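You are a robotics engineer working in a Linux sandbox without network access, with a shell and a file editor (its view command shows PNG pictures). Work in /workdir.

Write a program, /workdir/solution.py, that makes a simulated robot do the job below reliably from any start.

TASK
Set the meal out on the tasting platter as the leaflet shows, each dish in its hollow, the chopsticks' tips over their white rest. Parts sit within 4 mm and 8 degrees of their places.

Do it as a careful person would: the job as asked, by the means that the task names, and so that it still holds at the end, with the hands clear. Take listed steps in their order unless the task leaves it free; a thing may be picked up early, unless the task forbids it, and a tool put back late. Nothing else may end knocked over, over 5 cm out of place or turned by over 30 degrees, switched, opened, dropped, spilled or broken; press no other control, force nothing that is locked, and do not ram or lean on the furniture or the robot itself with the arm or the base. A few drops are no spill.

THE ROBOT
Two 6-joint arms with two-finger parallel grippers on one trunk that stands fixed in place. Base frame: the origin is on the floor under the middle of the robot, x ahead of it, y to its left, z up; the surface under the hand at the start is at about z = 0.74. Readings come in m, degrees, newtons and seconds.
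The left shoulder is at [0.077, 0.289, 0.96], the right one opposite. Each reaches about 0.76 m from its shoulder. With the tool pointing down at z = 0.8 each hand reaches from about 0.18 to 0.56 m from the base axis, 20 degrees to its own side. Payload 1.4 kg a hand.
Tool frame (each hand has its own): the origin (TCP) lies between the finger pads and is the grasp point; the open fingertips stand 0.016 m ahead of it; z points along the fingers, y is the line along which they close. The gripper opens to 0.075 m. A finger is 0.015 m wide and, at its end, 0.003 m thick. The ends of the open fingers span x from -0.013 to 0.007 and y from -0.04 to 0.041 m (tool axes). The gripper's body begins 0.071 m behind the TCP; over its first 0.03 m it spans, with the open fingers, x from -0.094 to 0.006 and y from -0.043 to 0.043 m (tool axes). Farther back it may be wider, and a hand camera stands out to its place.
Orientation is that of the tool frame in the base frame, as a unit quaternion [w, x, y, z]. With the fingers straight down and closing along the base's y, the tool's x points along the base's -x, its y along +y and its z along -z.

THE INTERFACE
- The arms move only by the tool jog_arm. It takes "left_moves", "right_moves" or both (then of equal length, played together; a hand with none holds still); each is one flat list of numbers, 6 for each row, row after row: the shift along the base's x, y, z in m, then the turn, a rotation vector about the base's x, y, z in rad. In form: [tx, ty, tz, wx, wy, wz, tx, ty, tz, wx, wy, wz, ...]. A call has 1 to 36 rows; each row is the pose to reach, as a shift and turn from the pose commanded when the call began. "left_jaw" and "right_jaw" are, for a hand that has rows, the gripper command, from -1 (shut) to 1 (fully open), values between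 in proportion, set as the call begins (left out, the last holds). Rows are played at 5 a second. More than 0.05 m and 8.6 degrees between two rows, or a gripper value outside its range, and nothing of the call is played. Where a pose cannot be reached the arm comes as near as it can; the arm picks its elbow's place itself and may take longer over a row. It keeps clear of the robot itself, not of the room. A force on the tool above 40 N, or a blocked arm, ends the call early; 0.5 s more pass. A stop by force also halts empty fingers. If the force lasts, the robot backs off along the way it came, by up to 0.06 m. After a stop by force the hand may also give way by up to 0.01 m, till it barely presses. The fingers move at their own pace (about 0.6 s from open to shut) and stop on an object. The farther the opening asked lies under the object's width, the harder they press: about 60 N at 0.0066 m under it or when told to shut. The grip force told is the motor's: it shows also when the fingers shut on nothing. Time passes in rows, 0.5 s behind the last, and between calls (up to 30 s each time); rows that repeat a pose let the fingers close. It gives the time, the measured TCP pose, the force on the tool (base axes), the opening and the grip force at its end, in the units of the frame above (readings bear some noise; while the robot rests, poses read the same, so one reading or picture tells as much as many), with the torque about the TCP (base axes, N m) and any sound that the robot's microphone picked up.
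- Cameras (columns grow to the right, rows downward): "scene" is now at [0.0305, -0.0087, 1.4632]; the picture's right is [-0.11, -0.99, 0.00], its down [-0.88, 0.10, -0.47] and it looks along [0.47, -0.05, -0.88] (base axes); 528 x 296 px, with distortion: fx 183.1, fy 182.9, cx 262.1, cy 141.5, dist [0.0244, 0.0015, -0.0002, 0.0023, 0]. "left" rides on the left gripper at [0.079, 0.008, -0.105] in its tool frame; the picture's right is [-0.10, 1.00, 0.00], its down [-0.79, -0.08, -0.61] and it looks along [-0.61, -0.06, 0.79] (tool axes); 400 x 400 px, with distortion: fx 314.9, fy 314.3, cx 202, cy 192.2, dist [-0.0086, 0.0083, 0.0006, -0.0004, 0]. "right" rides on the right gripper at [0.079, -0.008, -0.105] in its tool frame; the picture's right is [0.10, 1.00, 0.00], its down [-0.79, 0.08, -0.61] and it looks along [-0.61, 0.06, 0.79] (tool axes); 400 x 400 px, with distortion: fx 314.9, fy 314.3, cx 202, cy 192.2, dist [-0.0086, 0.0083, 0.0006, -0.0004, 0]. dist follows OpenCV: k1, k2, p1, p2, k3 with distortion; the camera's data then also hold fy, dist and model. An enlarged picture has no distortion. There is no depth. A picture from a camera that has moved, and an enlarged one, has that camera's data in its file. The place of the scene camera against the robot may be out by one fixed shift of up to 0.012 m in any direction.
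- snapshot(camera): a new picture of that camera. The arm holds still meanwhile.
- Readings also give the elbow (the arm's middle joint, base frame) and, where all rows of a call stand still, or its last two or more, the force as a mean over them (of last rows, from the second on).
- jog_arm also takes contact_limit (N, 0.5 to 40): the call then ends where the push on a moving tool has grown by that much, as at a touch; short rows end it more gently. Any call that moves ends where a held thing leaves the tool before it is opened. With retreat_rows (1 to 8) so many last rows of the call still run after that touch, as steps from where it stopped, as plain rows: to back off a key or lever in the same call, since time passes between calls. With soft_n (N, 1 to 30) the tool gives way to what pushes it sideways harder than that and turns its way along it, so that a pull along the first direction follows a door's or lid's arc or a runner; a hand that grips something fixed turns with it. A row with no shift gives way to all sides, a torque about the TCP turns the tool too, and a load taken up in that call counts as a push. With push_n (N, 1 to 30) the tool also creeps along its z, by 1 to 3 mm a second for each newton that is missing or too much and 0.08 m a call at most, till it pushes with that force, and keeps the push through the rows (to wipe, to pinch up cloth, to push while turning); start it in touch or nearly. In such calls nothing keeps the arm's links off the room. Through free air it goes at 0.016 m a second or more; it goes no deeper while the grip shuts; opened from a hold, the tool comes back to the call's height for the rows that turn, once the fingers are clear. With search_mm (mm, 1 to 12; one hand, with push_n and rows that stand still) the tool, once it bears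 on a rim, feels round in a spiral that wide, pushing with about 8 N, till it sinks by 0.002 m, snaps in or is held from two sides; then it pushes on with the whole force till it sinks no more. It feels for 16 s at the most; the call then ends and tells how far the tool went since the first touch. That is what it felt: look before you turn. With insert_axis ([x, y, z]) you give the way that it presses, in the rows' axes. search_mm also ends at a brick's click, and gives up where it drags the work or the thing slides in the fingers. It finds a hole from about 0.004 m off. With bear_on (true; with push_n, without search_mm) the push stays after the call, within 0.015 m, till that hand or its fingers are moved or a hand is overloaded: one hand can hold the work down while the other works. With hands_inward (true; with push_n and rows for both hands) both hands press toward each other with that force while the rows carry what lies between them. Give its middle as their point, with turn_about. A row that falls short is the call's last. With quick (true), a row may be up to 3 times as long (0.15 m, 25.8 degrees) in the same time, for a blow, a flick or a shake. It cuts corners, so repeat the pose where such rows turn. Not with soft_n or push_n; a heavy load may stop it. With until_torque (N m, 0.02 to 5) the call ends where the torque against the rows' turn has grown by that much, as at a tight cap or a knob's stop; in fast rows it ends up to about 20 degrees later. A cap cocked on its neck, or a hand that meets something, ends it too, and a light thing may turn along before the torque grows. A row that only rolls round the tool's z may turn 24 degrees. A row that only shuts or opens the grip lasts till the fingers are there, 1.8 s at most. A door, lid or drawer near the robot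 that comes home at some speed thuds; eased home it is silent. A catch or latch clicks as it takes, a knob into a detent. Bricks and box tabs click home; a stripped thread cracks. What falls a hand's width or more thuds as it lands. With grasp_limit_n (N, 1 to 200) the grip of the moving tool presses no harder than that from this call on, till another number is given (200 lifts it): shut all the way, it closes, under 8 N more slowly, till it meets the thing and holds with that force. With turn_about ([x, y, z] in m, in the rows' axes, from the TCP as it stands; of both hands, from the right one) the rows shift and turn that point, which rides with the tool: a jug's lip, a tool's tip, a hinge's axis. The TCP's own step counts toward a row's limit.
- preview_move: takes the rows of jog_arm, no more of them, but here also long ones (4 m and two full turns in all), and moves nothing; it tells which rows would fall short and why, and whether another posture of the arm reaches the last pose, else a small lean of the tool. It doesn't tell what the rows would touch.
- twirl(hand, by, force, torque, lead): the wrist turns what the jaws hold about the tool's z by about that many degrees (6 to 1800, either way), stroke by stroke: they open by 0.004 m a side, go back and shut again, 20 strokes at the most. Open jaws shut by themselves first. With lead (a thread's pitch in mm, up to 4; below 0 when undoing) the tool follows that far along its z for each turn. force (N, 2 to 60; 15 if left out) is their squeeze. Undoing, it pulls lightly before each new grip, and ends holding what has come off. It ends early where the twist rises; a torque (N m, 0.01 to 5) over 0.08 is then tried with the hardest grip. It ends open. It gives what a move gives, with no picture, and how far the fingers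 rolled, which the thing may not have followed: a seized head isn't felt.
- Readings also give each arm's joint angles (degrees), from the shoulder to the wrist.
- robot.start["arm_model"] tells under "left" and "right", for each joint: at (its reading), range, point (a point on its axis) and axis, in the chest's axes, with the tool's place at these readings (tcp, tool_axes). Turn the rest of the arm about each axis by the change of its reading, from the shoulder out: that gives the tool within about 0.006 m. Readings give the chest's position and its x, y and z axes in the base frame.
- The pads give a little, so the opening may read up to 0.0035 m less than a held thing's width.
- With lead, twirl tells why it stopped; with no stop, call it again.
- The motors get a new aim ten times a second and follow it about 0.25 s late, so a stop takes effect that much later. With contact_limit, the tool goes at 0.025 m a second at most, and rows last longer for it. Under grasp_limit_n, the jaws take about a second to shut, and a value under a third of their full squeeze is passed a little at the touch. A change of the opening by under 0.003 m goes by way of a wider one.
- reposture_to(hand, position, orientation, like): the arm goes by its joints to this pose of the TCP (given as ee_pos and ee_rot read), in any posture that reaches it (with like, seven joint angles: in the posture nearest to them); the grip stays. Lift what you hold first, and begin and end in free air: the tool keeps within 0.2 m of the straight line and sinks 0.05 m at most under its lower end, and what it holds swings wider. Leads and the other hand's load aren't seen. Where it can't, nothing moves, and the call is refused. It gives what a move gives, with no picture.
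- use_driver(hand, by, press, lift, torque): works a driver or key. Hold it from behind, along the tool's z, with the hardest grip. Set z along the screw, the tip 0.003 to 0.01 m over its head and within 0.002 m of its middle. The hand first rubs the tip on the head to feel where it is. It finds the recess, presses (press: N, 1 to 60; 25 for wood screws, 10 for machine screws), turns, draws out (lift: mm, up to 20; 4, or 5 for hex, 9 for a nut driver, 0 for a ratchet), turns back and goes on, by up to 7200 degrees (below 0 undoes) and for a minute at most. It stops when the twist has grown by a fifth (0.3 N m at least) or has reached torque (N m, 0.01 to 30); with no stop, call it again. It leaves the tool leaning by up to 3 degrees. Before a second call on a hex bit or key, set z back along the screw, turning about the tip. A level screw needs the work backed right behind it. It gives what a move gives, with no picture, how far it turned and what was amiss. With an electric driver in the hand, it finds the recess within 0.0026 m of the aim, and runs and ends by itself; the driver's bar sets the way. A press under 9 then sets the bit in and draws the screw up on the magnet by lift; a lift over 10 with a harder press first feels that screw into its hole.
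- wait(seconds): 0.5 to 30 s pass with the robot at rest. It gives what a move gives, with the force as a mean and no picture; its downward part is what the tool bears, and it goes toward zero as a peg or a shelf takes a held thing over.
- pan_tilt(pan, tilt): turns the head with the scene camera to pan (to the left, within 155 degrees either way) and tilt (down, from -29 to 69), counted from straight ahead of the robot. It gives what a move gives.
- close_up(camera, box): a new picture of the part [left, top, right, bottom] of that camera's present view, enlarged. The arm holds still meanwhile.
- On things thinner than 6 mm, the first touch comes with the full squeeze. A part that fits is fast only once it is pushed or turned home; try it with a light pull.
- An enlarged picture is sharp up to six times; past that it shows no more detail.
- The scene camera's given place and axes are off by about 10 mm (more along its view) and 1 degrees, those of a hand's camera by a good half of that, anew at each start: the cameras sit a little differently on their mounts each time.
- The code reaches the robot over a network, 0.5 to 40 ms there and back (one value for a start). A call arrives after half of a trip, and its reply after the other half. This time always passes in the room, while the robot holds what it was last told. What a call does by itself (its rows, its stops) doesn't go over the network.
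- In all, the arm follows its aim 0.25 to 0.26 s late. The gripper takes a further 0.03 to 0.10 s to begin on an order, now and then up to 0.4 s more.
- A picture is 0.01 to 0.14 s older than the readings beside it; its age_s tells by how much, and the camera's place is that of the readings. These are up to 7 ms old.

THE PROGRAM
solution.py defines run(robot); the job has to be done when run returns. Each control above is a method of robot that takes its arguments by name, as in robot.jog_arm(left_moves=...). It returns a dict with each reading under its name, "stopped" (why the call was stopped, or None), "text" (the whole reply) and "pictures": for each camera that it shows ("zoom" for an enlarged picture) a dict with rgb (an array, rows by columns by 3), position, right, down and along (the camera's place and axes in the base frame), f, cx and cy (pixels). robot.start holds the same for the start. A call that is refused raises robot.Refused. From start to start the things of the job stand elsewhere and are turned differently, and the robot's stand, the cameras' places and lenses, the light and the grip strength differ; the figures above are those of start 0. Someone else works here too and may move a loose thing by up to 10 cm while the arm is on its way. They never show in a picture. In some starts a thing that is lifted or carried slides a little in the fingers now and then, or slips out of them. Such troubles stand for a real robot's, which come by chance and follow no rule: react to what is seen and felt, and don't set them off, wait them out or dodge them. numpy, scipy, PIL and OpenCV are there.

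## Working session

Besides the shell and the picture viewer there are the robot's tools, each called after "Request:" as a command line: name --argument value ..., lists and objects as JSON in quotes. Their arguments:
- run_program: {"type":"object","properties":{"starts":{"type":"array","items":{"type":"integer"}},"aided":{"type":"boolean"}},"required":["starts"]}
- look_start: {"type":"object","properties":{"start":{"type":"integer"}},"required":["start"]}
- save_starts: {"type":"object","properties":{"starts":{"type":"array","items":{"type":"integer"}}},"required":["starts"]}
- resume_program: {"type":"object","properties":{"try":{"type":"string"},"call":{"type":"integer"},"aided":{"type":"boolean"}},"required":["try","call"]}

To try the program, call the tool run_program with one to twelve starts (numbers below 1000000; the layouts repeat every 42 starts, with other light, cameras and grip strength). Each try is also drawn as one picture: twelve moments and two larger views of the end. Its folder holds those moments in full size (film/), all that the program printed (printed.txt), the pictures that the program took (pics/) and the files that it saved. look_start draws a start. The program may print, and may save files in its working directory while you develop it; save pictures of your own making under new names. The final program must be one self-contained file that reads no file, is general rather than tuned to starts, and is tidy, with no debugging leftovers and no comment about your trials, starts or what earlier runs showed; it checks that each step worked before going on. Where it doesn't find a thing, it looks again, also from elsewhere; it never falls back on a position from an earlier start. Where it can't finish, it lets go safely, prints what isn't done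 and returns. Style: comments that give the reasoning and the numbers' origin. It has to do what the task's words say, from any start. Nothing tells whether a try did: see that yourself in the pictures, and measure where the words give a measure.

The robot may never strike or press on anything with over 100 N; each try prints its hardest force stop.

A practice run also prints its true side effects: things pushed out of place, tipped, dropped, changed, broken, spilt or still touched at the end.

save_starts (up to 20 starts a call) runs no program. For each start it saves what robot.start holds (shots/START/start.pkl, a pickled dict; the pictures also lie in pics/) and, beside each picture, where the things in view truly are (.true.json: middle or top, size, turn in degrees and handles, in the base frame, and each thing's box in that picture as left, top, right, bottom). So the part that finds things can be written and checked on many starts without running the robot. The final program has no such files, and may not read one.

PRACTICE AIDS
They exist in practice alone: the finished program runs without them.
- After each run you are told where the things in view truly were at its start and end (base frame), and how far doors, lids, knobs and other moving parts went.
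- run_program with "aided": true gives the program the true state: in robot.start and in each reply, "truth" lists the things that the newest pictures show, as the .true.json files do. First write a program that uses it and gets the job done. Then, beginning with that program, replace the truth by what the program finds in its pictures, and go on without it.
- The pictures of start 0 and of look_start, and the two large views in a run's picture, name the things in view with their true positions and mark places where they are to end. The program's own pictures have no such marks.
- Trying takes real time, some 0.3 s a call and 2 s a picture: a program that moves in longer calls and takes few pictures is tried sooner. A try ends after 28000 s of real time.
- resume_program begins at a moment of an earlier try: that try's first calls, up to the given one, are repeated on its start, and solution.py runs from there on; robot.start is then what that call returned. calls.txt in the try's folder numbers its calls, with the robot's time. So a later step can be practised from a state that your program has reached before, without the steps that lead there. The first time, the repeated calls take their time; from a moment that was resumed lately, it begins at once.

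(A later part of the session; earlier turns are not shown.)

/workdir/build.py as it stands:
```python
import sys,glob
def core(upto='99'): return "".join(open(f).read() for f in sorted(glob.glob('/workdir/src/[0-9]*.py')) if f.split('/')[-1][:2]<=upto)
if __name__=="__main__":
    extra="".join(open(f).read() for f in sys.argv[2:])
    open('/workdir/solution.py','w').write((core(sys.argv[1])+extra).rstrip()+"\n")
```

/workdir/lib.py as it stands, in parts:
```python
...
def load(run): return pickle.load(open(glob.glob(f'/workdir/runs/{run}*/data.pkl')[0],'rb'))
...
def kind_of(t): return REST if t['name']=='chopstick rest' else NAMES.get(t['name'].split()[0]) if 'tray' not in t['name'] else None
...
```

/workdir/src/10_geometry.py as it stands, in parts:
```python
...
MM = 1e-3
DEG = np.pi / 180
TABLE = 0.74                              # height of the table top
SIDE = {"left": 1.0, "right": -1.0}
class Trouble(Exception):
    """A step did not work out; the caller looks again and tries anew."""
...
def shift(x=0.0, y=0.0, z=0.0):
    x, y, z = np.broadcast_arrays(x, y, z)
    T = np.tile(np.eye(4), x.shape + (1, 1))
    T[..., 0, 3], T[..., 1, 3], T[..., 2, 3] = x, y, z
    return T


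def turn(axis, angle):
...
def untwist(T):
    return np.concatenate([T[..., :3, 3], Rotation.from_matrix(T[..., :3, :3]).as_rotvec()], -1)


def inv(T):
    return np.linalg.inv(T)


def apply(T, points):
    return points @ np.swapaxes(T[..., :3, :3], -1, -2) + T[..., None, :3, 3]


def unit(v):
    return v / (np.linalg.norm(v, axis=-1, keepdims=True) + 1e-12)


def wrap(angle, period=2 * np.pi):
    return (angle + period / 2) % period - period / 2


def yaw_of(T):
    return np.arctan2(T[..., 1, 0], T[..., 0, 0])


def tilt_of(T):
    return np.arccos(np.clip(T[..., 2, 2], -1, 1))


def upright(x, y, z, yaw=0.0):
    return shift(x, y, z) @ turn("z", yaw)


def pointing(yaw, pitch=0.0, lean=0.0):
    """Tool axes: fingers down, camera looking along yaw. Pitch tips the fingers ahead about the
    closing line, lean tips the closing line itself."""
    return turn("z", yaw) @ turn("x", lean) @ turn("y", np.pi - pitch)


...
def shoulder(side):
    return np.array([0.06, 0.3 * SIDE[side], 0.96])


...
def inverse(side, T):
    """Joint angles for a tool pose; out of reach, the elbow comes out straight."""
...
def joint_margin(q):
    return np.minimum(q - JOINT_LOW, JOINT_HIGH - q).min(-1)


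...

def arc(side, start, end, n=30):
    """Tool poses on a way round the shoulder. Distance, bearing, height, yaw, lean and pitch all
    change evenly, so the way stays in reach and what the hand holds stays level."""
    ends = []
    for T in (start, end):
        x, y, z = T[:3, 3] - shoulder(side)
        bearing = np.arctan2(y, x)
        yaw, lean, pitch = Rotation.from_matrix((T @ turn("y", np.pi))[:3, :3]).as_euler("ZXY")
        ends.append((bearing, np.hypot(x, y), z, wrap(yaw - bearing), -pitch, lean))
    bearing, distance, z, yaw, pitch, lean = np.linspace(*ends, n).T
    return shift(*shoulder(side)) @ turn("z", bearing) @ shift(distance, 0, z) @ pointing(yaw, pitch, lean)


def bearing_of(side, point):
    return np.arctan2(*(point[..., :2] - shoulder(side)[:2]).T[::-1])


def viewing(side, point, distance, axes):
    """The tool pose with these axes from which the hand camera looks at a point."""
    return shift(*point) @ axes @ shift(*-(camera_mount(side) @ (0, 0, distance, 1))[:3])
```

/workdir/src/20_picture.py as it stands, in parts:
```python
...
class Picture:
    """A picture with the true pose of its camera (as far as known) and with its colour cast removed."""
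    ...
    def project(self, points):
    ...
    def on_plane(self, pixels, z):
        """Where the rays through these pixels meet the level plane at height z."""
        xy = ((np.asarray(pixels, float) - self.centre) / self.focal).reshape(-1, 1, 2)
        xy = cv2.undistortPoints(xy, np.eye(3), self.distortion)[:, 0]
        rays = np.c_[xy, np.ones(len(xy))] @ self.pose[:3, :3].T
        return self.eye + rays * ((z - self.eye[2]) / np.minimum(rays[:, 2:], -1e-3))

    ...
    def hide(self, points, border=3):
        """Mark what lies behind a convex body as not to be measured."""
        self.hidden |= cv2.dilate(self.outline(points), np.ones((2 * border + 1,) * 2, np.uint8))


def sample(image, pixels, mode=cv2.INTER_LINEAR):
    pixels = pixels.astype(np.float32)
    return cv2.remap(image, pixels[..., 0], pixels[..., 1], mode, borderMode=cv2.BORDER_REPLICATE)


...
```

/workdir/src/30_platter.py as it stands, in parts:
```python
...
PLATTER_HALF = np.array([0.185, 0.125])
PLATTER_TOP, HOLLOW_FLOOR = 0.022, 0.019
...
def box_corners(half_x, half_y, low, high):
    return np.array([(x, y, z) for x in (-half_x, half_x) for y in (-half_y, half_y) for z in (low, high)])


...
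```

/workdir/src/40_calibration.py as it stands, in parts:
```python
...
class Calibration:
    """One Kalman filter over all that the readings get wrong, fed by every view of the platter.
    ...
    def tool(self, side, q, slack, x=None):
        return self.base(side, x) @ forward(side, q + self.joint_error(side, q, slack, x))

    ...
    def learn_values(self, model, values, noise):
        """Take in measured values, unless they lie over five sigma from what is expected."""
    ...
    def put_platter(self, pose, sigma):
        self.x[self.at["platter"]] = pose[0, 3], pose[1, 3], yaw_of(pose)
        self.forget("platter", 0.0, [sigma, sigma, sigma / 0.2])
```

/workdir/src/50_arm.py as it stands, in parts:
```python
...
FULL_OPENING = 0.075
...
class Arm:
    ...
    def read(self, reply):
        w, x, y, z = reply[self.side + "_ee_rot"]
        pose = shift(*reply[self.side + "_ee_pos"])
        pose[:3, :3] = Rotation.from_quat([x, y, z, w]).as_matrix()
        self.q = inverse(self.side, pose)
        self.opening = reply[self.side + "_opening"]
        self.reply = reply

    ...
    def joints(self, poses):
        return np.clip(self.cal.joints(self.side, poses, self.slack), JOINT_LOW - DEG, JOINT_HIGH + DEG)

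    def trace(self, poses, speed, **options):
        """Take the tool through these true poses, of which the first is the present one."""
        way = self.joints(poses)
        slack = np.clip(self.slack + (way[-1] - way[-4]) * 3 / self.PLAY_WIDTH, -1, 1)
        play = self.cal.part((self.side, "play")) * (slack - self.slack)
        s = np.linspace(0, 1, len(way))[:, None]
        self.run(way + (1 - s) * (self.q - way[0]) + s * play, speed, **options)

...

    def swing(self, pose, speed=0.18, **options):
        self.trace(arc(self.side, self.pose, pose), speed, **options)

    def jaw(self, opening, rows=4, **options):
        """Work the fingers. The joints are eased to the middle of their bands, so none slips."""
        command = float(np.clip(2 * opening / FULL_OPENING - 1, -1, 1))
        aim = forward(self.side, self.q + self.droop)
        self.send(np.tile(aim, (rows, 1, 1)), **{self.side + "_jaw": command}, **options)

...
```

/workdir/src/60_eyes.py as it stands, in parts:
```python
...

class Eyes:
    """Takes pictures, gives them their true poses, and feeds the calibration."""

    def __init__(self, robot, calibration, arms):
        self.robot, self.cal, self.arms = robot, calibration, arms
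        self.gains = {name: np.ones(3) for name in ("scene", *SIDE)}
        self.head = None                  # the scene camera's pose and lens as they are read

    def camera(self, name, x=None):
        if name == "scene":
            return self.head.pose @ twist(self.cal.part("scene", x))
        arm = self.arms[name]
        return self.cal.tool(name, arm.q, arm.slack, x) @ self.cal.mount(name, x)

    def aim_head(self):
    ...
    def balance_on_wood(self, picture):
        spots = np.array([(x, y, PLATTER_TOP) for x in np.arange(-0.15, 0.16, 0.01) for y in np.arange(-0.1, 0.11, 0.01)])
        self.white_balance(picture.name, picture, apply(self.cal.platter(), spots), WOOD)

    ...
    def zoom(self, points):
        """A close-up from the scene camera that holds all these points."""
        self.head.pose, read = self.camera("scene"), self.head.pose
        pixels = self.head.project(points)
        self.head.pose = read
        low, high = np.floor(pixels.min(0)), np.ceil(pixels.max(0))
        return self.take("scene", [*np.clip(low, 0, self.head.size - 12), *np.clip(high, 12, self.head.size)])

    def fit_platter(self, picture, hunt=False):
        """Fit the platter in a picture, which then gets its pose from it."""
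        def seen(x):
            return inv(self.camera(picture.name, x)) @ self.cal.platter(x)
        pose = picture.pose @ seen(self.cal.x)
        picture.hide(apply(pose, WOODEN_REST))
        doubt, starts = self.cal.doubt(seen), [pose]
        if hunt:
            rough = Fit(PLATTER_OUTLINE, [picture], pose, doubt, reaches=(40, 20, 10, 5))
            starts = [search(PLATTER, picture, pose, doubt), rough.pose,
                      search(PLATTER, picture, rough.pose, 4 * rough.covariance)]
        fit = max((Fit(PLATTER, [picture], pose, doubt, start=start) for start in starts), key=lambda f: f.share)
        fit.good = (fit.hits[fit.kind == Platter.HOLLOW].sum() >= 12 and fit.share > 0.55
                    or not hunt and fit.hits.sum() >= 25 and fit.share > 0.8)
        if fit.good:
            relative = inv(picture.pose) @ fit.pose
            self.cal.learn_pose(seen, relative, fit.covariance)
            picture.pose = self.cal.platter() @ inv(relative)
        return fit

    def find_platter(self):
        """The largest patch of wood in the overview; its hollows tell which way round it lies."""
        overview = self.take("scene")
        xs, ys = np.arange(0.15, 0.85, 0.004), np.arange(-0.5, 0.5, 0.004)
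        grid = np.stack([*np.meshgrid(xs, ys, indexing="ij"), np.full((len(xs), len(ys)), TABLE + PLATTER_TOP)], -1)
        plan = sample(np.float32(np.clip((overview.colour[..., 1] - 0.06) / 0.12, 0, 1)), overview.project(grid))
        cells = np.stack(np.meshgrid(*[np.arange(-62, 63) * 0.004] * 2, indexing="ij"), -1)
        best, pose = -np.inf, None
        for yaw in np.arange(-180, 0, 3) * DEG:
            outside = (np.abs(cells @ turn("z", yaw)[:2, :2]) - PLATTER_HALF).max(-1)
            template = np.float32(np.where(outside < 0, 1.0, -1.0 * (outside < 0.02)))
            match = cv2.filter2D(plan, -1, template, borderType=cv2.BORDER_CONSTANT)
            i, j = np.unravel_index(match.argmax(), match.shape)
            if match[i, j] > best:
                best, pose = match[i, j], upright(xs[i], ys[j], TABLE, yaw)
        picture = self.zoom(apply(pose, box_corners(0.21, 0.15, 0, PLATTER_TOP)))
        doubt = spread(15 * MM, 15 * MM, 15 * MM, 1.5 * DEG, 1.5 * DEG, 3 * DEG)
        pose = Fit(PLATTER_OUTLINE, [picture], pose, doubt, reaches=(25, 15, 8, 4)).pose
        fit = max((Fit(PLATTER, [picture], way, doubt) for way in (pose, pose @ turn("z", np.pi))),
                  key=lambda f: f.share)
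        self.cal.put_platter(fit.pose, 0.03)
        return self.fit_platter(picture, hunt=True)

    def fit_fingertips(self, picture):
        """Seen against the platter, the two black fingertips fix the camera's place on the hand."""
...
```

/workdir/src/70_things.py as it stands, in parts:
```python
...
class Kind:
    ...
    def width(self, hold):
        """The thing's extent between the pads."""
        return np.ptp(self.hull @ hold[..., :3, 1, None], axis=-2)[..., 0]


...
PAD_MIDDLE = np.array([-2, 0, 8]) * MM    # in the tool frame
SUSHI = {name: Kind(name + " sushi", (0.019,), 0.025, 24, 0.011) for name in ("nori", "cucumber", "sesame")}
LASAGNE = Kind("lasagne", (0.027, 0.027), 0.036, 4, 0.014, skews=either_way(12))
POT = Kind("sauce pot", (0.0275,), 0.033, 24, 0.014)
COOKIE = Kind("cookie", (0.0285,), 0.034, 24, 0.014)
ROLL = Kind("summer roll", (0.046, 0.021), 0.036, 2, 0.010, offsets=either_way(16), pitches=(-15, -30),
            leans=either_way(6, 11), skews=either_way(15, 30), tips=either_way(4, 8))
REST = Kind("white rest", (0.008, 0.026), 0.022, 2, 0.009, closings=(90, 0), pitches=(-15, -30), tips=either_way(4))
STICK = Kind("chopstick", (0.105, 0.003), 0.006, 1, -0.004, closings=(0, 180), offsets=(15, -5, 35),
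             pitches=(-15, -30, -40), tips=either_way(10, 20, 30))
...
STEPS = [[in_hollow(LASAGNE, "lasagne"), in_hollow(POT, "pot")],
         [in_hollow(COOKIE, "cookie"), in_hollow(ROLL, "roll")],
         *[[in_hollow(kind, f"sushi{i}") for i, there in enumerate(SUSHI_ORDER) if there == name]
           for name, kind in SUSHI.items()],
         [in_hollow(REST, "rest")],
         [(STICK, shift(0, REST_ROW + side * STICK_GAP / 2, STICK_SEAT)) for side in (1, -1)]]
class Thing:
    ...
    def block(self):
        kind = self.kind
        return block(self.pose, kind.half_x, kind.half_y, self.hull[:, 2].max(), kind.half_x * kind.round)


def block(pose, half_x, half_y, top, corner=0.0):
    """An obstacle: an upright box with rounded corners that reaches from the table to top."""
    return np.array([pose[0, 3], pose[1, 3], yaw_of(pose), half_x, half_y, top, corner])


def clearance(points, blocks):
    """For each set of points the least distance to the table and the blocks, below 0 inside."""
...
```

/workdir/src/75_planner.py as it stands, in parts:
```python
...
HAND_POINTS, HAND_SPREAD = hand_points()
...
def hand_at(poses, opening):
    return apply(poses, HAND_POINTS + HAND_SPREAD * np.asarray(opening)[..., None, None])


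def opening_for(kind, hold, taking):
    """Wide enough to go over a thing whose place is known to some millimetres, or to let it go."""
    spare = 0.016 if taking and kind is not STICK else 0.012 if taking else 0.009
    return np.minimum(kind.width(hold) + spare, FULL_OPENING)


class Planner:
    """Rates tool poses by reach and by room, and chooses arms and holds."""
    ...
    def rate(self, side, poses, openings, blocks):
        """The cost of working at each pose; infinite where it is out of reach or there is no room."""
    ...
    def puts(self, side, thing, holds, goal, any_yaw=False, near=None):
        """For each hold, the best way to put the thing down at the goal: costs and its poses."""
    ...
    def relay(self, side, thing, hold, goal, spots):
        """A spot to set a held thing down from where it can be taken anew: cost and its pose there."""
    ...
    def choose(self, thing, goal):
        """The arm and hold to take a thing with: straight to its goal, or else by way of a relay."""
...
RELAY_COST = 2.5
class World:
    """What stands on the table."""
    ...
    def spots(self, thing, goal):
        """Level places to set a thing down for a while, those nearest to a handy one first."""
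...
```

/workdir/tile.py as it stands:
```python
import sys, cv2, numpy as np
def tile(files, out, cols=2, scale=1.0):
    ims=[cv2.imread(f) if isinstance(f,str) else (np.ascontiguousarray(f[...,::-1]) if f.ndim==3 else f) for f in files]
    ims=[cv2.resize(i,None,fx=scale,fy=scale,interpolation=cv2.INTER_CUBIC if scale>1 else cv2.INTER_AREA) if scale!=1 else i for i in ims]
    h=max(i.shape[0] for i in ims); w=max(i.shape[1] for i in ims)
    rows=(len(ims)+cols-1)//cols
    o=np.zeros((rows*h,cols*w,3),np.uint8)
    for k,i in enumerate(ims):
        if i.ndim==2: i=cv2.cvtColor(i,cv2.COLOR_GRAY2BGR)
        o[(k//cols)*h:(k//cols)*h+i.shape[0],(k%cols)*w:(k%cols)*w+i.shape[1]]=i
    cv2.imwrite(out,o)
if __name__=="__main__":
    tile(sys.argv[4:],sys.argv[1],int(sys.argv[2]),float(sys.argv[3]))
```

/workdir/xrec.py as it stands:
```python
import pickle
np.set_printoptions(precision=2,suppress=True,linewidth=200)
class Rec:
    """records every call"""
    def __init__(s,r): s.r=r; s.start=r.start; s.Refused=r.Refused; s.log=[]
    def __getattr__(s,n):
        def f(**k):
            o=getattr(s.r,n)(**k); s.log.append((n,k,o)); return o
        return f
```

View /workdir/my/a.png

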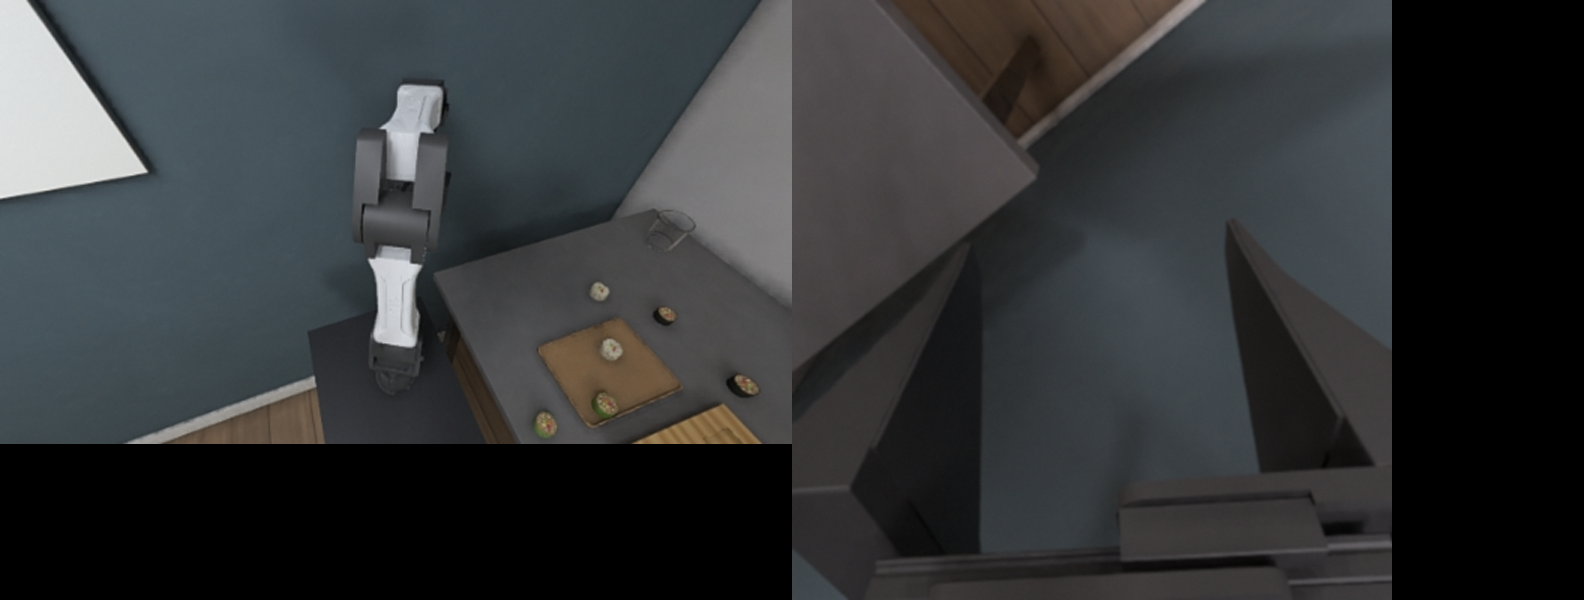

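```bash
cd /workdir && cat > v1.py <<'E'
from lib import *
import json
def load_pic(f):
    d=json.load(open(f[:-4]+'.json')); d['rgb']=cv2.imread(f)[...,::-1]
    d.setdefault('f',d.get('fx'))
    T=shift(*d['position']); T[:3,:3]=np.c_[d['right'],d['down'],d['along']]
    return Picture(d,T,np.ones(3))
p=load_pic('runs/012_start4/pics/004_scene.png')
print('skirting foot',p.on_plane(np.array([(152,443),(316,388)])/1.5,0.0),'top',p.on_plane(np.array([(128,443),(314,377)])/1.5,0.09))
print('table',p.on_plane(np.array([(436,273),(653,209),(512,443),(792,302)])/1.5,TABLE))
print('corner',p.on_plane(np.array([(612,217),(765,0)])/1.5,0.6),p.eye)
ims=[]
for r in ('010_start1','011_start2','011_start9','011_start13'):
    p=load_pic(f'runs/{r}/pics/006_scene.png')
    xs,ys=np.arange(1.1,0,-0.003),np.arange(1.0,-1.0,-0.003)
    g=np.stack([*np.meshgrid(xs,ys,indexing='ij'),np.full((len(xs),len(ys)),TABLE)],-1)
    im=np.uint8(np.clip(sample(p.raw,p.project(g))*1.6,0,255))
    for y in np.arange(-0.8,0.9,0.2): im[::6,int((1-y)/0.003)]=(255,255,0)
    for x in np.arange(0.2,1.1,0.2): im[int((1.1-x)/0.003),::6]=(255,255,0)
    ims.append(im)
tile(ims,'my/a.png',2,1)
E
python3 v1.py
```

```text
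skirting foot [[-0.76  0.66  0.  ]
 [-0.16  0.63  0.  ]] top [[-0.79  0.66  0.09]
 [-0.15  0.64  0.09]]
table [[0.27 0.54 0.74]
 [1.03 0.53 0.74]
 [0.24 0.15 0.74]
 [1.05 0.17 0.74]]
corner [[1.05 0.63 0.6 ]
 [4.6  2.41 0.6 ]] [-0.01  0.09  1.49]
```

View /workdir/my/a.png

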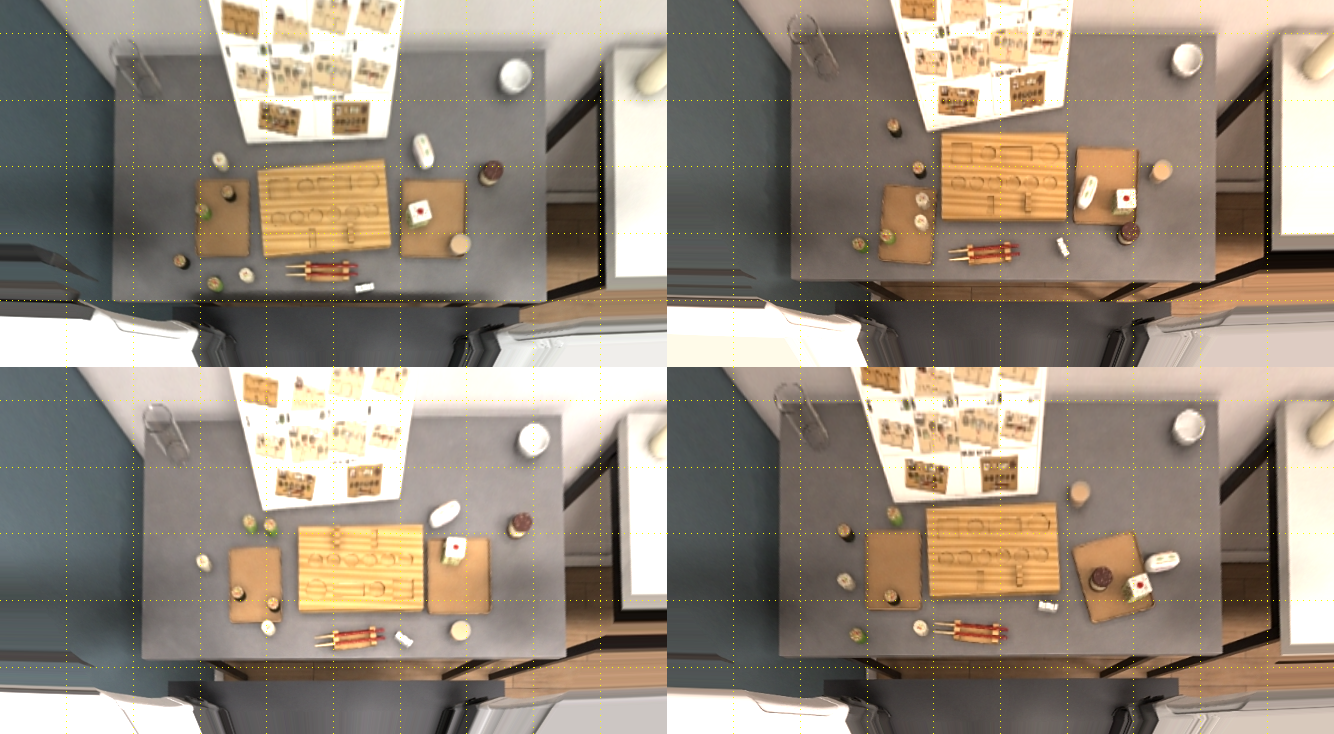

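```bash
cd /workdir && cat > v1.py <<'E'
from lib import *
import json
seen={}
for s in range(20):
    T=json.load(open(f'shots/{s}/pics/000_scene.true.json')) if glob.glob(f'shots/{s}/pics/000_scene.true.json') else None
    T=[t for f in glob.glob(f'shots/{s}/**/*.true.json',recursive=True) for t in (lambda x:x if isinstance(x,list) else x.get('things',x))(json.load(open(f)))]
    pl=[t for t in T if 'platter' in t['name'] and 'leaflet' not in t['name']]
    for t in T:
        if not kind_of(t) and 'tray' not in t['name'] and t['name']!='tasting platter' and 'holder' not in t['name'] and (s,t['name']) not in seen:
            seen[s,t['name']]=1; print(s,t['name'],t['centre'],t['size'],t['yaw'],t['tilt'],t['foot_top_z'],pl[0]['centre'] if pl else '')
E
python3 v1.py | head -24
```

```text
18 leaflet [0.724, 0.131, 0.873] [0.42, 0.193, 0.265] -91.0 0 [0.74, 1.005] [0.446, 0.059, 0.76]
```

```bash
cd /workdir && python3 - <<'E'
def sub(f,a,b):
    s=open(f).read(); assert a in s,(f,a); open(f,'w').write(s.replace(a,b))
# arc with pull-in
sub('src/10_geometry.py','def arc(side, start, end, n=30):','def arc(side, start, end, inward=0.0, n=30):')
sub('src/10_geometry.py','''    return shift(*shoulder(side)) @ turn("z", bearing)''','''    distance -= inward * np.sin(np.linspace(0, np.pi, n))
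    return shift(*shoulder(side)) @ turn("z", bearing)''')
sub('src/50_arm.py','''    def swing(self, pose, speed=0.18, **options):
        self.trace(arc(self.side, self.pose, pose), speed, **options)''','''    def swing(self, pose, speed=0.18, inward=0.0):
        self.trace(arc(self.side, self.pose, pose, inward), speed)''')
s=open('src/60_eyes.py').read()
a=s.index('    def fit_platter'); 
s=s[:a]+'''    def panorama(self):
        """The whole table, sharper than one picture shows it: six close-ups pieced together, each
        brought to the overview's exposure."""
        overview, focal = self.take("scene"), 620.0
        corners = apply(inv(overview.pose), np.array([(x, y, TABLE) for x in (0.16, 0.95) for y in (-0.72, 0.72)]))
        corners = focal * corners[:, :2] / corners[:, 2:]
        low, high = corners.min(0), corners.max(0)
        rays = np.stack(np.broadcast_arrays(*np.meshgrid(*map(np.arange, low, high)), focal), -1) / focal
        points = apply(overview.pose, rays)
        coarse = sample(overview.raw, overview.project(points))
        rgb = coarse.copy()
        for xs in ((0.42, 0.8), (0.17, 0.47)):
            for ys in ((0.62, 0.1), (-0.1, -0.66), (0.27, -0.27)):
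                part = self.zoom(np.array([(x, y, z) for x in xs for y in ys for z in (TABLE, TABLE + 0.04)]))
                pixels = part.project(points)
                inside = part.inside(pixels, 2)
                fine = sample(part.raw, pixels)[inside]
                rgb[inside] = fine * np.median(coarse[inside] / (fine + 1))
        picture = Picture({"rgb": rgb, "f": focal, "cx": -low[0], "cy": -low[1]}, overview.pose, self.gains["scene"])
        picture.name = "scene"
        return picture

'''+s[a:]
open('src/60_eyes.py','w').write(s)
E
cat > src/80_sight.py <<'E'
# ---------------------------------------------------------------- finding things

class Sight:
    """Keeps the world up to date with what the cameras show."""

    def __init__(self, eyes, world):
        self.eyes, self.world, self.cal = eyes, world, eyes.cal

    def map_table(self, picture):
        """The leaflet, the wall to the left, and the spots where the table is bare."""
        plan = sample(picture.colour, picture.project(PLAN))
        light, warmth, green = np.moveaxis(plan, -1, 0)
        grey = (np.abs(warmth) < 0.06) & (np.abs(green) < 0.05)
        level = np.median(light[grey & (np.abs(PLAN[..., 1]) < 0.5) & (PLAN[..., 0] < 0.7)])
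        bare = cv2.distanceTransform(np.uint8(grey & (np.abs(light - level) < 0.4)), cv2.DIST_L2, 5) * CELL
        platter = self.cal.platter()[:3, 3]
        # The leaflet's foot is a line, 0.42 m long, with white paper behind it and the table before.
        behind = np.abs(PLAN[..., :2] - platter[:2] - (0.21, 0)).max(-1) < 0.3
        leaflet = best_match(np.clip((light - level - 0.3) / 0.4, 0, 1) * behind, np.arange(-24, 25, 2) * DEG,
                             lambda x, y: (np.abs(x) < 0.02) * np.where((x > 0) & (np.abs(y) < 0.21), 1, -1.0 * (np.abs(y) < 0.24)))
        self.world.fixtures = [block(leaflet @ shift(0.1), 0.1, 0.21, TABLE + 0.08),
                               block(leaflet @ shift(0.115), 0.085, 0.21, TABLE + 0.3)]
        # The wall is 0.1 m from the table's left edge, and the forearm reaches 0.04 m beyond the wrist.
        edge = np.median([PLAN[0, row > 0.01, 1].max(initial=0) for row in bare[(PLAN[:, 0, 0] > 0.3) & (PLAN[:, 0, 0] < 0.7)]])
        edge = np.clip(edge + 0.01, platter[1] + 0.58, platter[1] + 0.7)
        self.world.fixtures.append(block(shift(0.5, edge + 0.15), 1.0, 0.1, 2.0))
        near = (np.abs(PLAN[..., 1] - platter[1]) < 0.45) & (PLAN[..., 0] < 0.62)
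        self.world.free_spots = PLAN[::8, ::8][((bare > 0.04) & near)[::8, ::8]]
        self.level = level
        return leaflet, edge
E
python3 - <<'E'
def sub(f,a,b):
    s=open(f).read(); assert a in s,(f,a); open(f,'w').write(s.replace(a,b))
s=open('/workdir/src/60_eyes.py').read()
a=s.index('        xs, ys = np.arange(0.15, 0.85'); b=s.index('        picture = self.zoom(apply(pose, box_corners(0.21')
s=s[:a]+'''        warmth = sample(overview.colour, overview.project(PLAN + (0, 0, PLATTER_TOP)))[..., 1]

        def slab(x, y):
            outside = np.maximum(np.abs(x) - PLATTER_HALF[0], np.abs(y) - PLATTER_HALF[1])
            return np.where(outside < 0, 1, -1.0 * (outside < 0.02))

        pose = best_match(np.clip((warmth - 0.06) / 0.12, 0, 1), np.arange(-180, 0, 3) * DEG, slab)
'''+s[b:]
s=s.replace('''

class Eyes:''','''CELL = 4 * MM
PLAN = np.stack(np.broadcast_arrays(np.arange(0.16, 0.92, CELL)[:, None], np.arange(-0.72, 0.76, CELL), TABLE), -1)


def best_match(plan, yaws, template):
    """The pose on the table at which a template, a function of x and y, best matches a plan."""
    cells = np.stack(np.meshgrid(*[np.arange(-62, 63) * CELL] * 2, indexing="ij"), -1)
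    matches = np.array([cv2.filter2D(np.float32(plan), -1, np.float32(template(*np.moveaxis(cells @ T[:2, :2], -1, 0))),
                                     borderType=cv2.BORDER_CONSTANT) for T in turn("z", yaws)])
    k, i, j = np.unravel_index(matches.argmax(), matches.shape)
    return upright(*PLAN[i, j], yaws[k])


class Eyes:''')
open('/workdir/src/60_eyes.py','w').write(s)
E
cat > src/90_job.py <<'E'
# ---------------------------------------------------------------- the job

GRIP_FORCE = 12.0                         # ample for 100 g, and gentle on food
# Views of the platter that turn every joint: yaw from the bearing, pitch, lean, distance.
CALIBRATION_VIEWS = [(0, 0, 0, 0.33), (-45, 0, 0, 0.28), (45, 0, 0, 0.28), (0, 25, 0, 0.30),
                     (0, 0, 20, 0.26), (0, 0, -20, 0.26), (-75, 0, 0, 0.24), (75, 0, 0, 0.24), (0, 35, 0, 0.2)]


def parked(side):
    """Out of the scene camera's way and the other arm's; on the left, short of the wall."""
    bearing = {"left": 42, "right": -65}[side] * DEG
    return shift(*shoulder(side)) @ turn("z", bearing) @ shift(0.21, 0, 0.045) @ pointing(0, 8 * DEG)


def raised(pose, height):
    return shift(z=height) @ pose


def stand_off(grasp):
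    """From here the hand camera shows the whole thing ahead of the fingertips."""
    return raised(grasp @ shift(z=-0.05), 0.02)


class Job:
    def __init__(self, robot):
        self.cal = Calibration()
        self.arms = {side: Arm(robot, side, self.cal) for side in SIDE}
        self.eyes = Eyes(robot, self.cal, self.arms)
        self.world = World(self.cal)
        self.planner = Planner(self.cal, self.world)
        self.sight = Sight(self.eyes, self.world)

    # ------------------------------------------------ getting about

    def travel(self, arm, pose, thing=None, hold=None):
        """Up as far as the things on the way call for, round the shoulder, and down to the pose."""
        points = HAND_POINTS + HAND_SPREAD * arm.opening
        if thing:
            points = np.r_[points, apply(inv(hold), thing.kind.hull)]
        blocks, here = self.world.blocks(thing), arm.pose
        enough = (4 if np.linalg.norm(arm.miss(pose)[:2]) < 0.03 else 12) * MM
        best = (-np.inf,)
        for z in np.arange(min(here[2, 3], pose[2, 3]), 1.01, 0.01):
            start, end = (raised(T, max(z - T[2, 3], 0)) for T in (here, pose))
            for inward in (0, 0.04, 0.08):
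                way = self.cal.tool(arm.side, arm.joints(arc(arm.side, start, end, inward)), arm.slack)
                room = min(clearance(apply(way, points), blocks).min(), enough)
                if room > best[0] + 0.5 * MM:
                    best = room, start, end, inward
            if best[0] > enough - MM:
                break
        room, start, end, inward = best
        if room < 0:
            raise Trouble(f"the {arm.side} hand has no free way")
        if start[2, 3] > here[2, 3] + 2 * MM:
            arm.line(start)
        arm.swing(end, 0.13 if thing else 0.2, inward)
        if end[2, 3] > pose[2, 3] + 2 * MM:
            arm.line(pose, 0.06)

    def park(self, *sides):
        for side in sides:
            arm = self.arms[side]
            if np.linalg.norm(arm.miss(parked(side))) > 0.05:
                self.travel(arm, parked(side))

    def use(self, side):
        self.park(*(other for other in SIDE if other != side))
        return self.arms[side]

    # ------------------------------------------------ getting ready

    def calibration_view(self, side, yaw, pitch, lean, distance):
        """The view as asked, or else the most like it that the arm reaches with room to spare."""
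        middle = self.cal.platter()[:3, 3] + (0, 0.03 * SIDE[side], PLATTER_TOP)
        bearing = bearing_of(side, middle)
        for nearer, steeper, share in [(0, 0, 1), (0.04, 0, 1), (0.04, 10, 1), (0.07, 10, 1), (0.07, 20, 1),
                                       (0.07, 20, 0.7), (0.1, 25, 0.7), (0.1, 30, 0.4)]:
            axes = pointing(bearing + share * yaw * DEG, (pitch + steeper) * DEG, lean * DEG)
            pose = viewing(side, middle - nearer * turn("z", bearing)[:3, 0], distance, axes)
            pose[2, 3] = max(pose[2, 3], TABLE + 0.11)
            if (joint_margin(self.cal.joints(side, pose)) > 0
                    and clearance(hand_at(pose, FULL_OPENING), self.world.blocks()) > 0.025):
                return pose
        return None

    def calibrate(self, side):
        arm, seen, tips = self.use(side), 0, 0
        for view in CALIBRATION_VIEWS:
            pose = self.calibration_view(side, *view)
            if pose is None:
                continue
            self.travel(arm, pose)
            picture = self.eyes.take(side)
            if seen < 2:
                self.eyes.balance_on_wood(picture)
            tips += self.eyes.fit_fingertips(picture)
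            seen += self.eyes.fit_platter(picture, hunt=seen < 5).good
        self.note("calibrated", side, seen, tips)

    # ------------------------------------------------ taking a thing

    def take(self, arm, thing, hold):
        """Returns the hold that the thing truly is in."""
        kind = thing.kind
        opening = opening_for(kind, hold, True)
        self.travel(arm, stand_off(thing.pose @ hold))
        self.sight.locate(thing, arm, 6 * MM)
        arm.jaw(opening, rows=1)
        self.travel(arm, raised(thing.pose @ hold, kind.rise))
        self.sight.locate(thing, arm, 2 * MM)
        grasp = thing.pose @ hold
        if not np.isfinite(self.planner.rate(arm.side, grasp[None], opening, self.world.blocks(thing))[0]):
            self.note("tight grasp")
        if np.linalg.norm(arm.miss(grasp)[:2]) > 3 * MM:
            arm.line(raised(grasp, kind.rise), 0.04)
        arm.line(raised(grasp, 5 * MM), 0.04)
        for _ in range(3):
            arm.line(grasp, 0.02)
            self.note("at grasp", arm.miss(grasp) * 1e3)
            if abs(arm.miss(grasp)[2]) < 2.2 * MM:
                break
        if arm.miss(grasp)[2] > 5 * MM:
            raise Trouble(f"the fingers do not get down beside the {kind.name}")
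        arm.jaw(0, rows=7, grasp_limit_n=GRIP_FORCE)
        self.note("grip", arm.opening, arm.reply[arm.side + "_grip_force"])
        hold = squared(kind, inv(thing.pose) @ arm.pose)
        if abs(arm.opening - 2 * min(kind.halves if kind is not REST else [kind.width(hold) / 2])) > 6 * MM:
            raise Trouble(f"the fingers did not close on the {kind.name}")
        arm.line(raised(arm.pose, 0.02), 0.04)
        return self.sight.in_hand(thing, arm, hold)

    # ------------------------------------------------ putting it down

    def put(self, arm, thing, hold, goal):
        """Set the held thing down at the goal, which is given on the platter."""
        kind = thing.kind

        def target(near):
            cost, pose = self.planner.puts(arm.side, thing, hold[None], self.cal.platter() @ goal, False, near)
            if not np.isfinite(cost[0]):
                raise Trouble(f"the {kind.name} cannot be put down as it is held")
            return pose[0]

        pose = target(None)
        self.travel(arm, raised(pose @ hold, 0.015), thing, hold)
        for _ in range(4):
            hold = self.sight.in_hand(thing, arm, hold)
            pose = target(arm.pose)

            def miss():
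                return (arm.pose @ inv(hold) - pose)[:3, 3]

            arm.line(raised(pose @ hold, 0.007), 0.02)
            self.note("over", miss() * 1e3)
            if np.linalg.norm(miss()[:2]) < 1.8 * MM:
                arm.line(raised(pose @ hold, -0.0015), 0.015, learn=False)
                self.note("down", miss() * 1e3)
                if miss()[2] > 1.0 * MM:
                    arm.line(raised(pose @ hold, -0.003), 0.015, learn=False)
                    self.note("down again", miss() * 1e3)
                if np.linalg.norm(miss()[:2]) < 2.2 * MM and miss()[2] < 2.0 * MM:
                    break
            arm.line(raised(pose @ hold, 0.015), 0.04)
        else:
            arm.line(raised(pose @ hold, -0.001), 0.015, learn=False)
        thing.pose = self.cal.platter() @ goal @ nearest_turn(kind, inv(self.cal.platter() @ goal) @ pose)
        away = stand_off(arm.pose)
        self.let_go(arm, kind.rise + 0.005)
        self.travel(arm, away)

    def let_go(self, arm, rise):
        arm.jaw(min(arm.opening + 0.011, FULL_OPENING))
        arm.line(raised(arm.pose, rise), 0.04)
        arm.jaw(FULL_OPENING, rows=1)

    def move(self, thing, place):
        """Bring a thing to its place, or to where it can be taken better."""
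        goal = self.cal.platter() @ place
        cost, side, hold = self.planner.choose(thing, goal)
        self.note("---", thing.kind.name, cost, side)
        if not np.isfinite(cost):
            raise Trouble(f"the {thing.kind.name} is out of reach")
        arm = self.use(side)
        hold = self.take(arm, thing, hold)
        direct = self.planner.puts(side, thing, hold[None], goal)[0][0]
        detour, spot = (np.inf, None) if direct < RELAY_COST + 0.5 else \
            self.planner.relay(side, thing, hold, goal, self.world.spots(thing, goal))
        if direct <= detour + RELAY_COST:
            self.put(arm, thing, hold, place)
        else:
            self.note("relay", direct, detour, spot[:3, 3])
            self.put(arm, thing, hold, inv(self.cal.platter()) @ spot)
        self.sight.locate(thing, arm, 2 * MM)
        off, turned = self.offset(thing, place)
        self.note("put", off * 1e3, turned / DEG)

    def offset(self, thing, place):
        """How far a thing is from a place on the platter: the shift of its middle, and the turn."""
        error = inv(self.cal.platter() @ place) @ thing.pose
        error = error @ inv(nearest_turn(thing.kind, error))
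        middle = np.array([0, 0, thing.kind.height / 2, 1])
        turned = untwist(error)[3:] * (thing.kind is not STICK, 1, not thing.kind.round)
        return (error @ middle - middle)[:3], np.linalg.norm(turned)

    def sits(self, thing, kind, place):
        if thing.kind is not kind:
            return False
        off, turned = self.offset(thing, place)
        return np.linalg.norm(off) < 2.8 * MM and turned < 5 * DEG

    def next_move(self):
        """The easiest move of the first step that is not done."""
        for step in STEPS:
            free = [thing for thing in self.world.things if not any(self.sits(thing, *part) for part in step)]
            options = [(thing, place) for kind, place in step for thing in free if thing.kind is kind
                       if not any(self.sits(other, kind, place) for other in self.world.things)]
            # A thing that is nearly in a place has to be set right before another may go there.
            options = [option for option in options if np.linalg.norm(self.offset(*option)[0]) < 0.012] or options
            if options:
                return min(options, key=lambda o: self.planner.direct(o[0], o[0].pose, self.cal.platter() @ o[1])[0])
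        return None

    def run(self):
        for side, arm in self.arms.items():
            arm.swing(parked(side))
        self.eyes.aim_head()
        self.eyes.find_platter()
        self.sight.survey()
        for side in ("left", "right"):
            self.calibrate(side)
        for _ in range(26):
            move = self.next_move()
            if move is None:
                break
            try:
                self.move(*move)
            except Trouble as trouble:
                self.note("TROUBLE", trouble)
                self.recover()
        self.park(*SIDE)


def nearest_turn(kind, pose):
    return kind.turns[np.abs(wrap(yaw_of(kind.turns) - yaw_of(pose))).argmin()]


def squared(kind, hold):
    """The hold after the pads have centred the thing and turned a flat side toward them."""
    closing = hold[:2, 1]
    if not kind.round:
        hold = turn("z", -wrap(np.arctan2(closing[1], closing[0]), np.pi / 2)) @ hold
    closing = unit(hold[:3, 1] * (1, 1, 0))
    return shift(*-closing * (closing @ (hold @ (*PAD_MIDDLE, 1))[:3])) @ hold
E
cat > x3.py <<'E'
NAMES={'nori':SUSHI['nori'],'cucumber':SUSHI['cucumber'],'sesame':SUSHI['sesame'],'lasagne':LASAGNE,'peanut':POT,'mint':ROLL,'small':COOKIE,'red':STICK}
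def kind_of(t): return REST if t['name']=='chopstick rest' else NAMES.get(t['name'].split()[0]) if 'tray' not in t['name'] else None
LOG=open('log.txt','w'); DATA=[]
def note(*a): print(*[np.round(x,3) if isinstance(x,(float,np.ndarray)) else x for x in a],file=LOG,flush=True)
class Sight(Sight):
    first=True
    def truth(s): return s.eyes.robot.log[-1][2].get('truth',[])
    def keep(s,tag,pic,thing=None,arm=None,guess=None,truth=None):
        data=dict(rgb=np.uint8(np.clip(np.round(pic.raw),0,255)),f=pic.focal[0],fy=pic.focal[1],cx=pic.centre[0],cy=pic.centre[1],dist=pic.distortion)
        DATA.append(dict(tag=tag,call=len(s.eyes.robot.log)-1,data=data,pose=pic.pose,name=pic.name,gains=s.eyes.gains[pic.name],kind=thing and thing.kind.name,guess=guess,tool=arm and arm.pose,opening=arm and arm.opening,truth=truth or s.truth(),platter=s.cal.platter(),scene=s.eyes.camera('scene')))
    def survey(s):
        pic=s.eyes.panorama(); T={(t['name'],tuple(t['centre'])):t for c in s.eyes.robot.log[-7:] for t in c[2].get('truth',[])}
        T=list(T.values()); w=s.world; pl=[t for t in T if t['name']=='tasting platter'][0]
        if s.first:
            s.cal.learn_values(lambda x:x[...,:2],np.array(pl['centre'][:2]),0.0004); pic.pose=s.eyes.camera('scene')
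        s.keep('pano',pic,truth=T)
        L,edge=s.map_table(pic); note('leaflet',L[:2,3],yaw_of(L)/DEG,'edge',edge,[(t['centre'],t['yaw']) for t in T if t['name']=='leaflet'],len(w.free_spots))
        w.things=[Thing(kind_of(t),upright(*t['centre'][:2],t['centre'][2]-kind_of(t).height/2,t['yaw']*DEG)) for t in T if kind_of(t)]
        if s.first:
            st=[t for t in w.things if t.kind is STICK]; H=st[0].pose.copy(); H[:3,3]=(st[0].pose[:3,3]+st[-1].pose[:3,3])/2; s.H=H@shift(0.015)
        w.fixtures+=[block(s.H@shift(x),0.008,0.026,TABLE+0.024) for x in(-.055,.055)]+[block(s.H,.065,.026,TABLE+.008)]
        note('tilted',[(t['name'],t['tilt']) for t in T if t['tilt']>2])
        s.first=False
    def true_pose(s,thing,guess):
        k=thing.kind; c=[t for t in s.truth() if kind_of(t) is k]
        if not c: raise Trouble('no truth')
        mid=(guess@[0,0,k.height/2,1])[:3]; t=min(c,key=lambda t:np.linalg.norm(t['centre']-mid))
        if np.linalg.norm(t['centre']-mid)>0.003 or t['tilt']>3: note('   truth-guess',(t['centre']-mid)*1e3,'yaw',wrap(t['yaw']*DEG-yaw_of(guess),2*np.pi/len(k.turns))/DEG,'tilt',t['tilt'])
        yaw=yaw_of(guess)+(0 if k.round else wrap(t['yaw']*DEG-yaw_of(guess),2*np.pi/len(k.turns)))
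        return upright(*t['centre'][:2],t['centre'][2]-k.height/2+0.0005*(round(k.height*1e3)%2),yaw)
    def look(s,arm,held=None):
        pic=s.eyes.take(arm.side)
        for t in s.world.things: pic.hide(held[1] if held and t is held[0] else t.hull)
        f=s.eyes.fit_platter(pic)
        if len(f.hits)>40 and not f.good: note('   platter',f.share,f.hits.sum())
        return pic
    def locate(s,thing,arm,sigma):
        pic=s.look(arm); s.keep('locate',pic,thing,arm,thing.pose); new=s.true_pose(thing,thing.pose)
        far=np.linalg.norm(new[:3,3]-thing.pose[:3,3])>0.02; thing.pose=new
        if far: raise Trouble('moved')
    def in_hand(s,thing,arm,hold):
        pic=s.look(arm,(thing,apply(arm.pose@inv(hold),thing.kind.hull))); guess=arm.pose@inv(hold); s.keep('held',pic,thing,arm,guess)
        new=s.true_pose(thing,guess); new[:3,:3]=guess[:3,:3]; new[:3,3]+=np.array([0,0,thing.kind.height/2])-guess[:3,2]*thing.kind.height/2
        return inv(new)@arm.pose
def recover(s):
    for a in s.arms.values():
        if a.pose[2,3]<0.9:
            s.sight.keep('trouble',s.eyes.take(a.side),None,a); s.let_go(a,0.04)
    s.park(*SIDE); s.sight.survey()
Job.note=staticmethod(note); Job.recover=recover
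def run(robot):
    import traceback
    robot=Rec(robot); job=Job(robot)
    try: job.run(); job.sight.survey()
    except Exception: note(traceback.format_exc()); print(traceback.format_exc()[-300:])
    finally:
        for i,c in enumerate(robot.log):
            for line in c[2]['text'].split('\n'):
                if any(w in line for w in('leant','stopped','sound','slid','heard')): note('CALL',i+1,line[:200])
        pickle.dump(DATA,open('data.pkl','wb'))
E
python3 build.py 90 xrec.py x3.py && cat > v1.py <<'E'
from lib import *
import json,time
exec(open('src/90_job.py').read())
for s in range(20):
    st=pickle.load(open(f'shots/{s}/start.pkl','rb'))
    T=[t for f in glob.glob(f'shots/{s}/**/*.true.json',recursive=True) for t in (lambda x:x if isinstance(x,list) else x.get('things',x))(json.load(open(f)))]
    pl=[t for t in T if t['name']=='tasting platter'][0]
    class R: start=st
    j=Job(R); j.cal.put_platter(upright(*pl['centre'],pl['yaw']*DEG),0.001)
    j.world.fixtures=[block(shift(pl['centre'][0]+.18+.1,pl['centre'][1]),0.1,.26,1.04)]
    print(s,pl['centre'][:2],[''.join('.' if (p:=j.calibration_view(side,*v)) is None else str(int((np.pi-tilt_of(p))/DEG/10+.5)) for v in CALIBRATION_VIEWS) for side in SIDE],end='; ')
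print([inverse(s,parked(s))/DEG for s in SIDE],parked('left')[:3,3],parked('right')[:3,3])
E
python3 v1.py
```

```text
0 [0.504, -0.111] ['011222114', '000222004']; 1 [0.471, 0.057] ['000222004', '000222004']; 2 [0.555, -0.003] ['000222104', '000222014']; 3 [0.489, -0.007] ['000222004', '000222004']; 4 [0.518, -0.097] ['011222114', '000222004']; 5 [0.501, 0.004] ['000222004', '000222004']; 6 [0.429, -0.051] ['000222004', '000222004']; 7 [0.512, -0.106] ['011222114', '000222004']; 8 [0.425, -0.011] ['000222004', '000222004']; 9 [0.519, -0.077] ['010222114', '000222004']; 10 [0.447, -0.06] ['000222004', '000222004']; 11 [0.476, 0.066] ['000222004', '000222004']; 12 [0.489, 0.117] ['000222004', '001222114']; 13 [0.549, 0.021] ['000222004', '000222014']; 14 [0.503, -0.035] ['000222004', '000222004']; 15 [0.46, -0.065] ['000222004', '000222004']; 16 [0.41, 0.0] ['000222004', '000222004']; 17 [0.5, -0.052] ['000222004', '000222004']; 18 [0.446, 0.059] ['000222004', '000222004']; 19 [0.44, 0.101] ['000222004', '000222004']; [array([ 42. , -11. , 107.9,  75.1,   0. ,   0. ]), array([-65. , -11. , 107.9,  75.1,  -0. ,   0. ])] [0.22 0.44 1.  ] [ 0.15 -0.49  1.  ]
```

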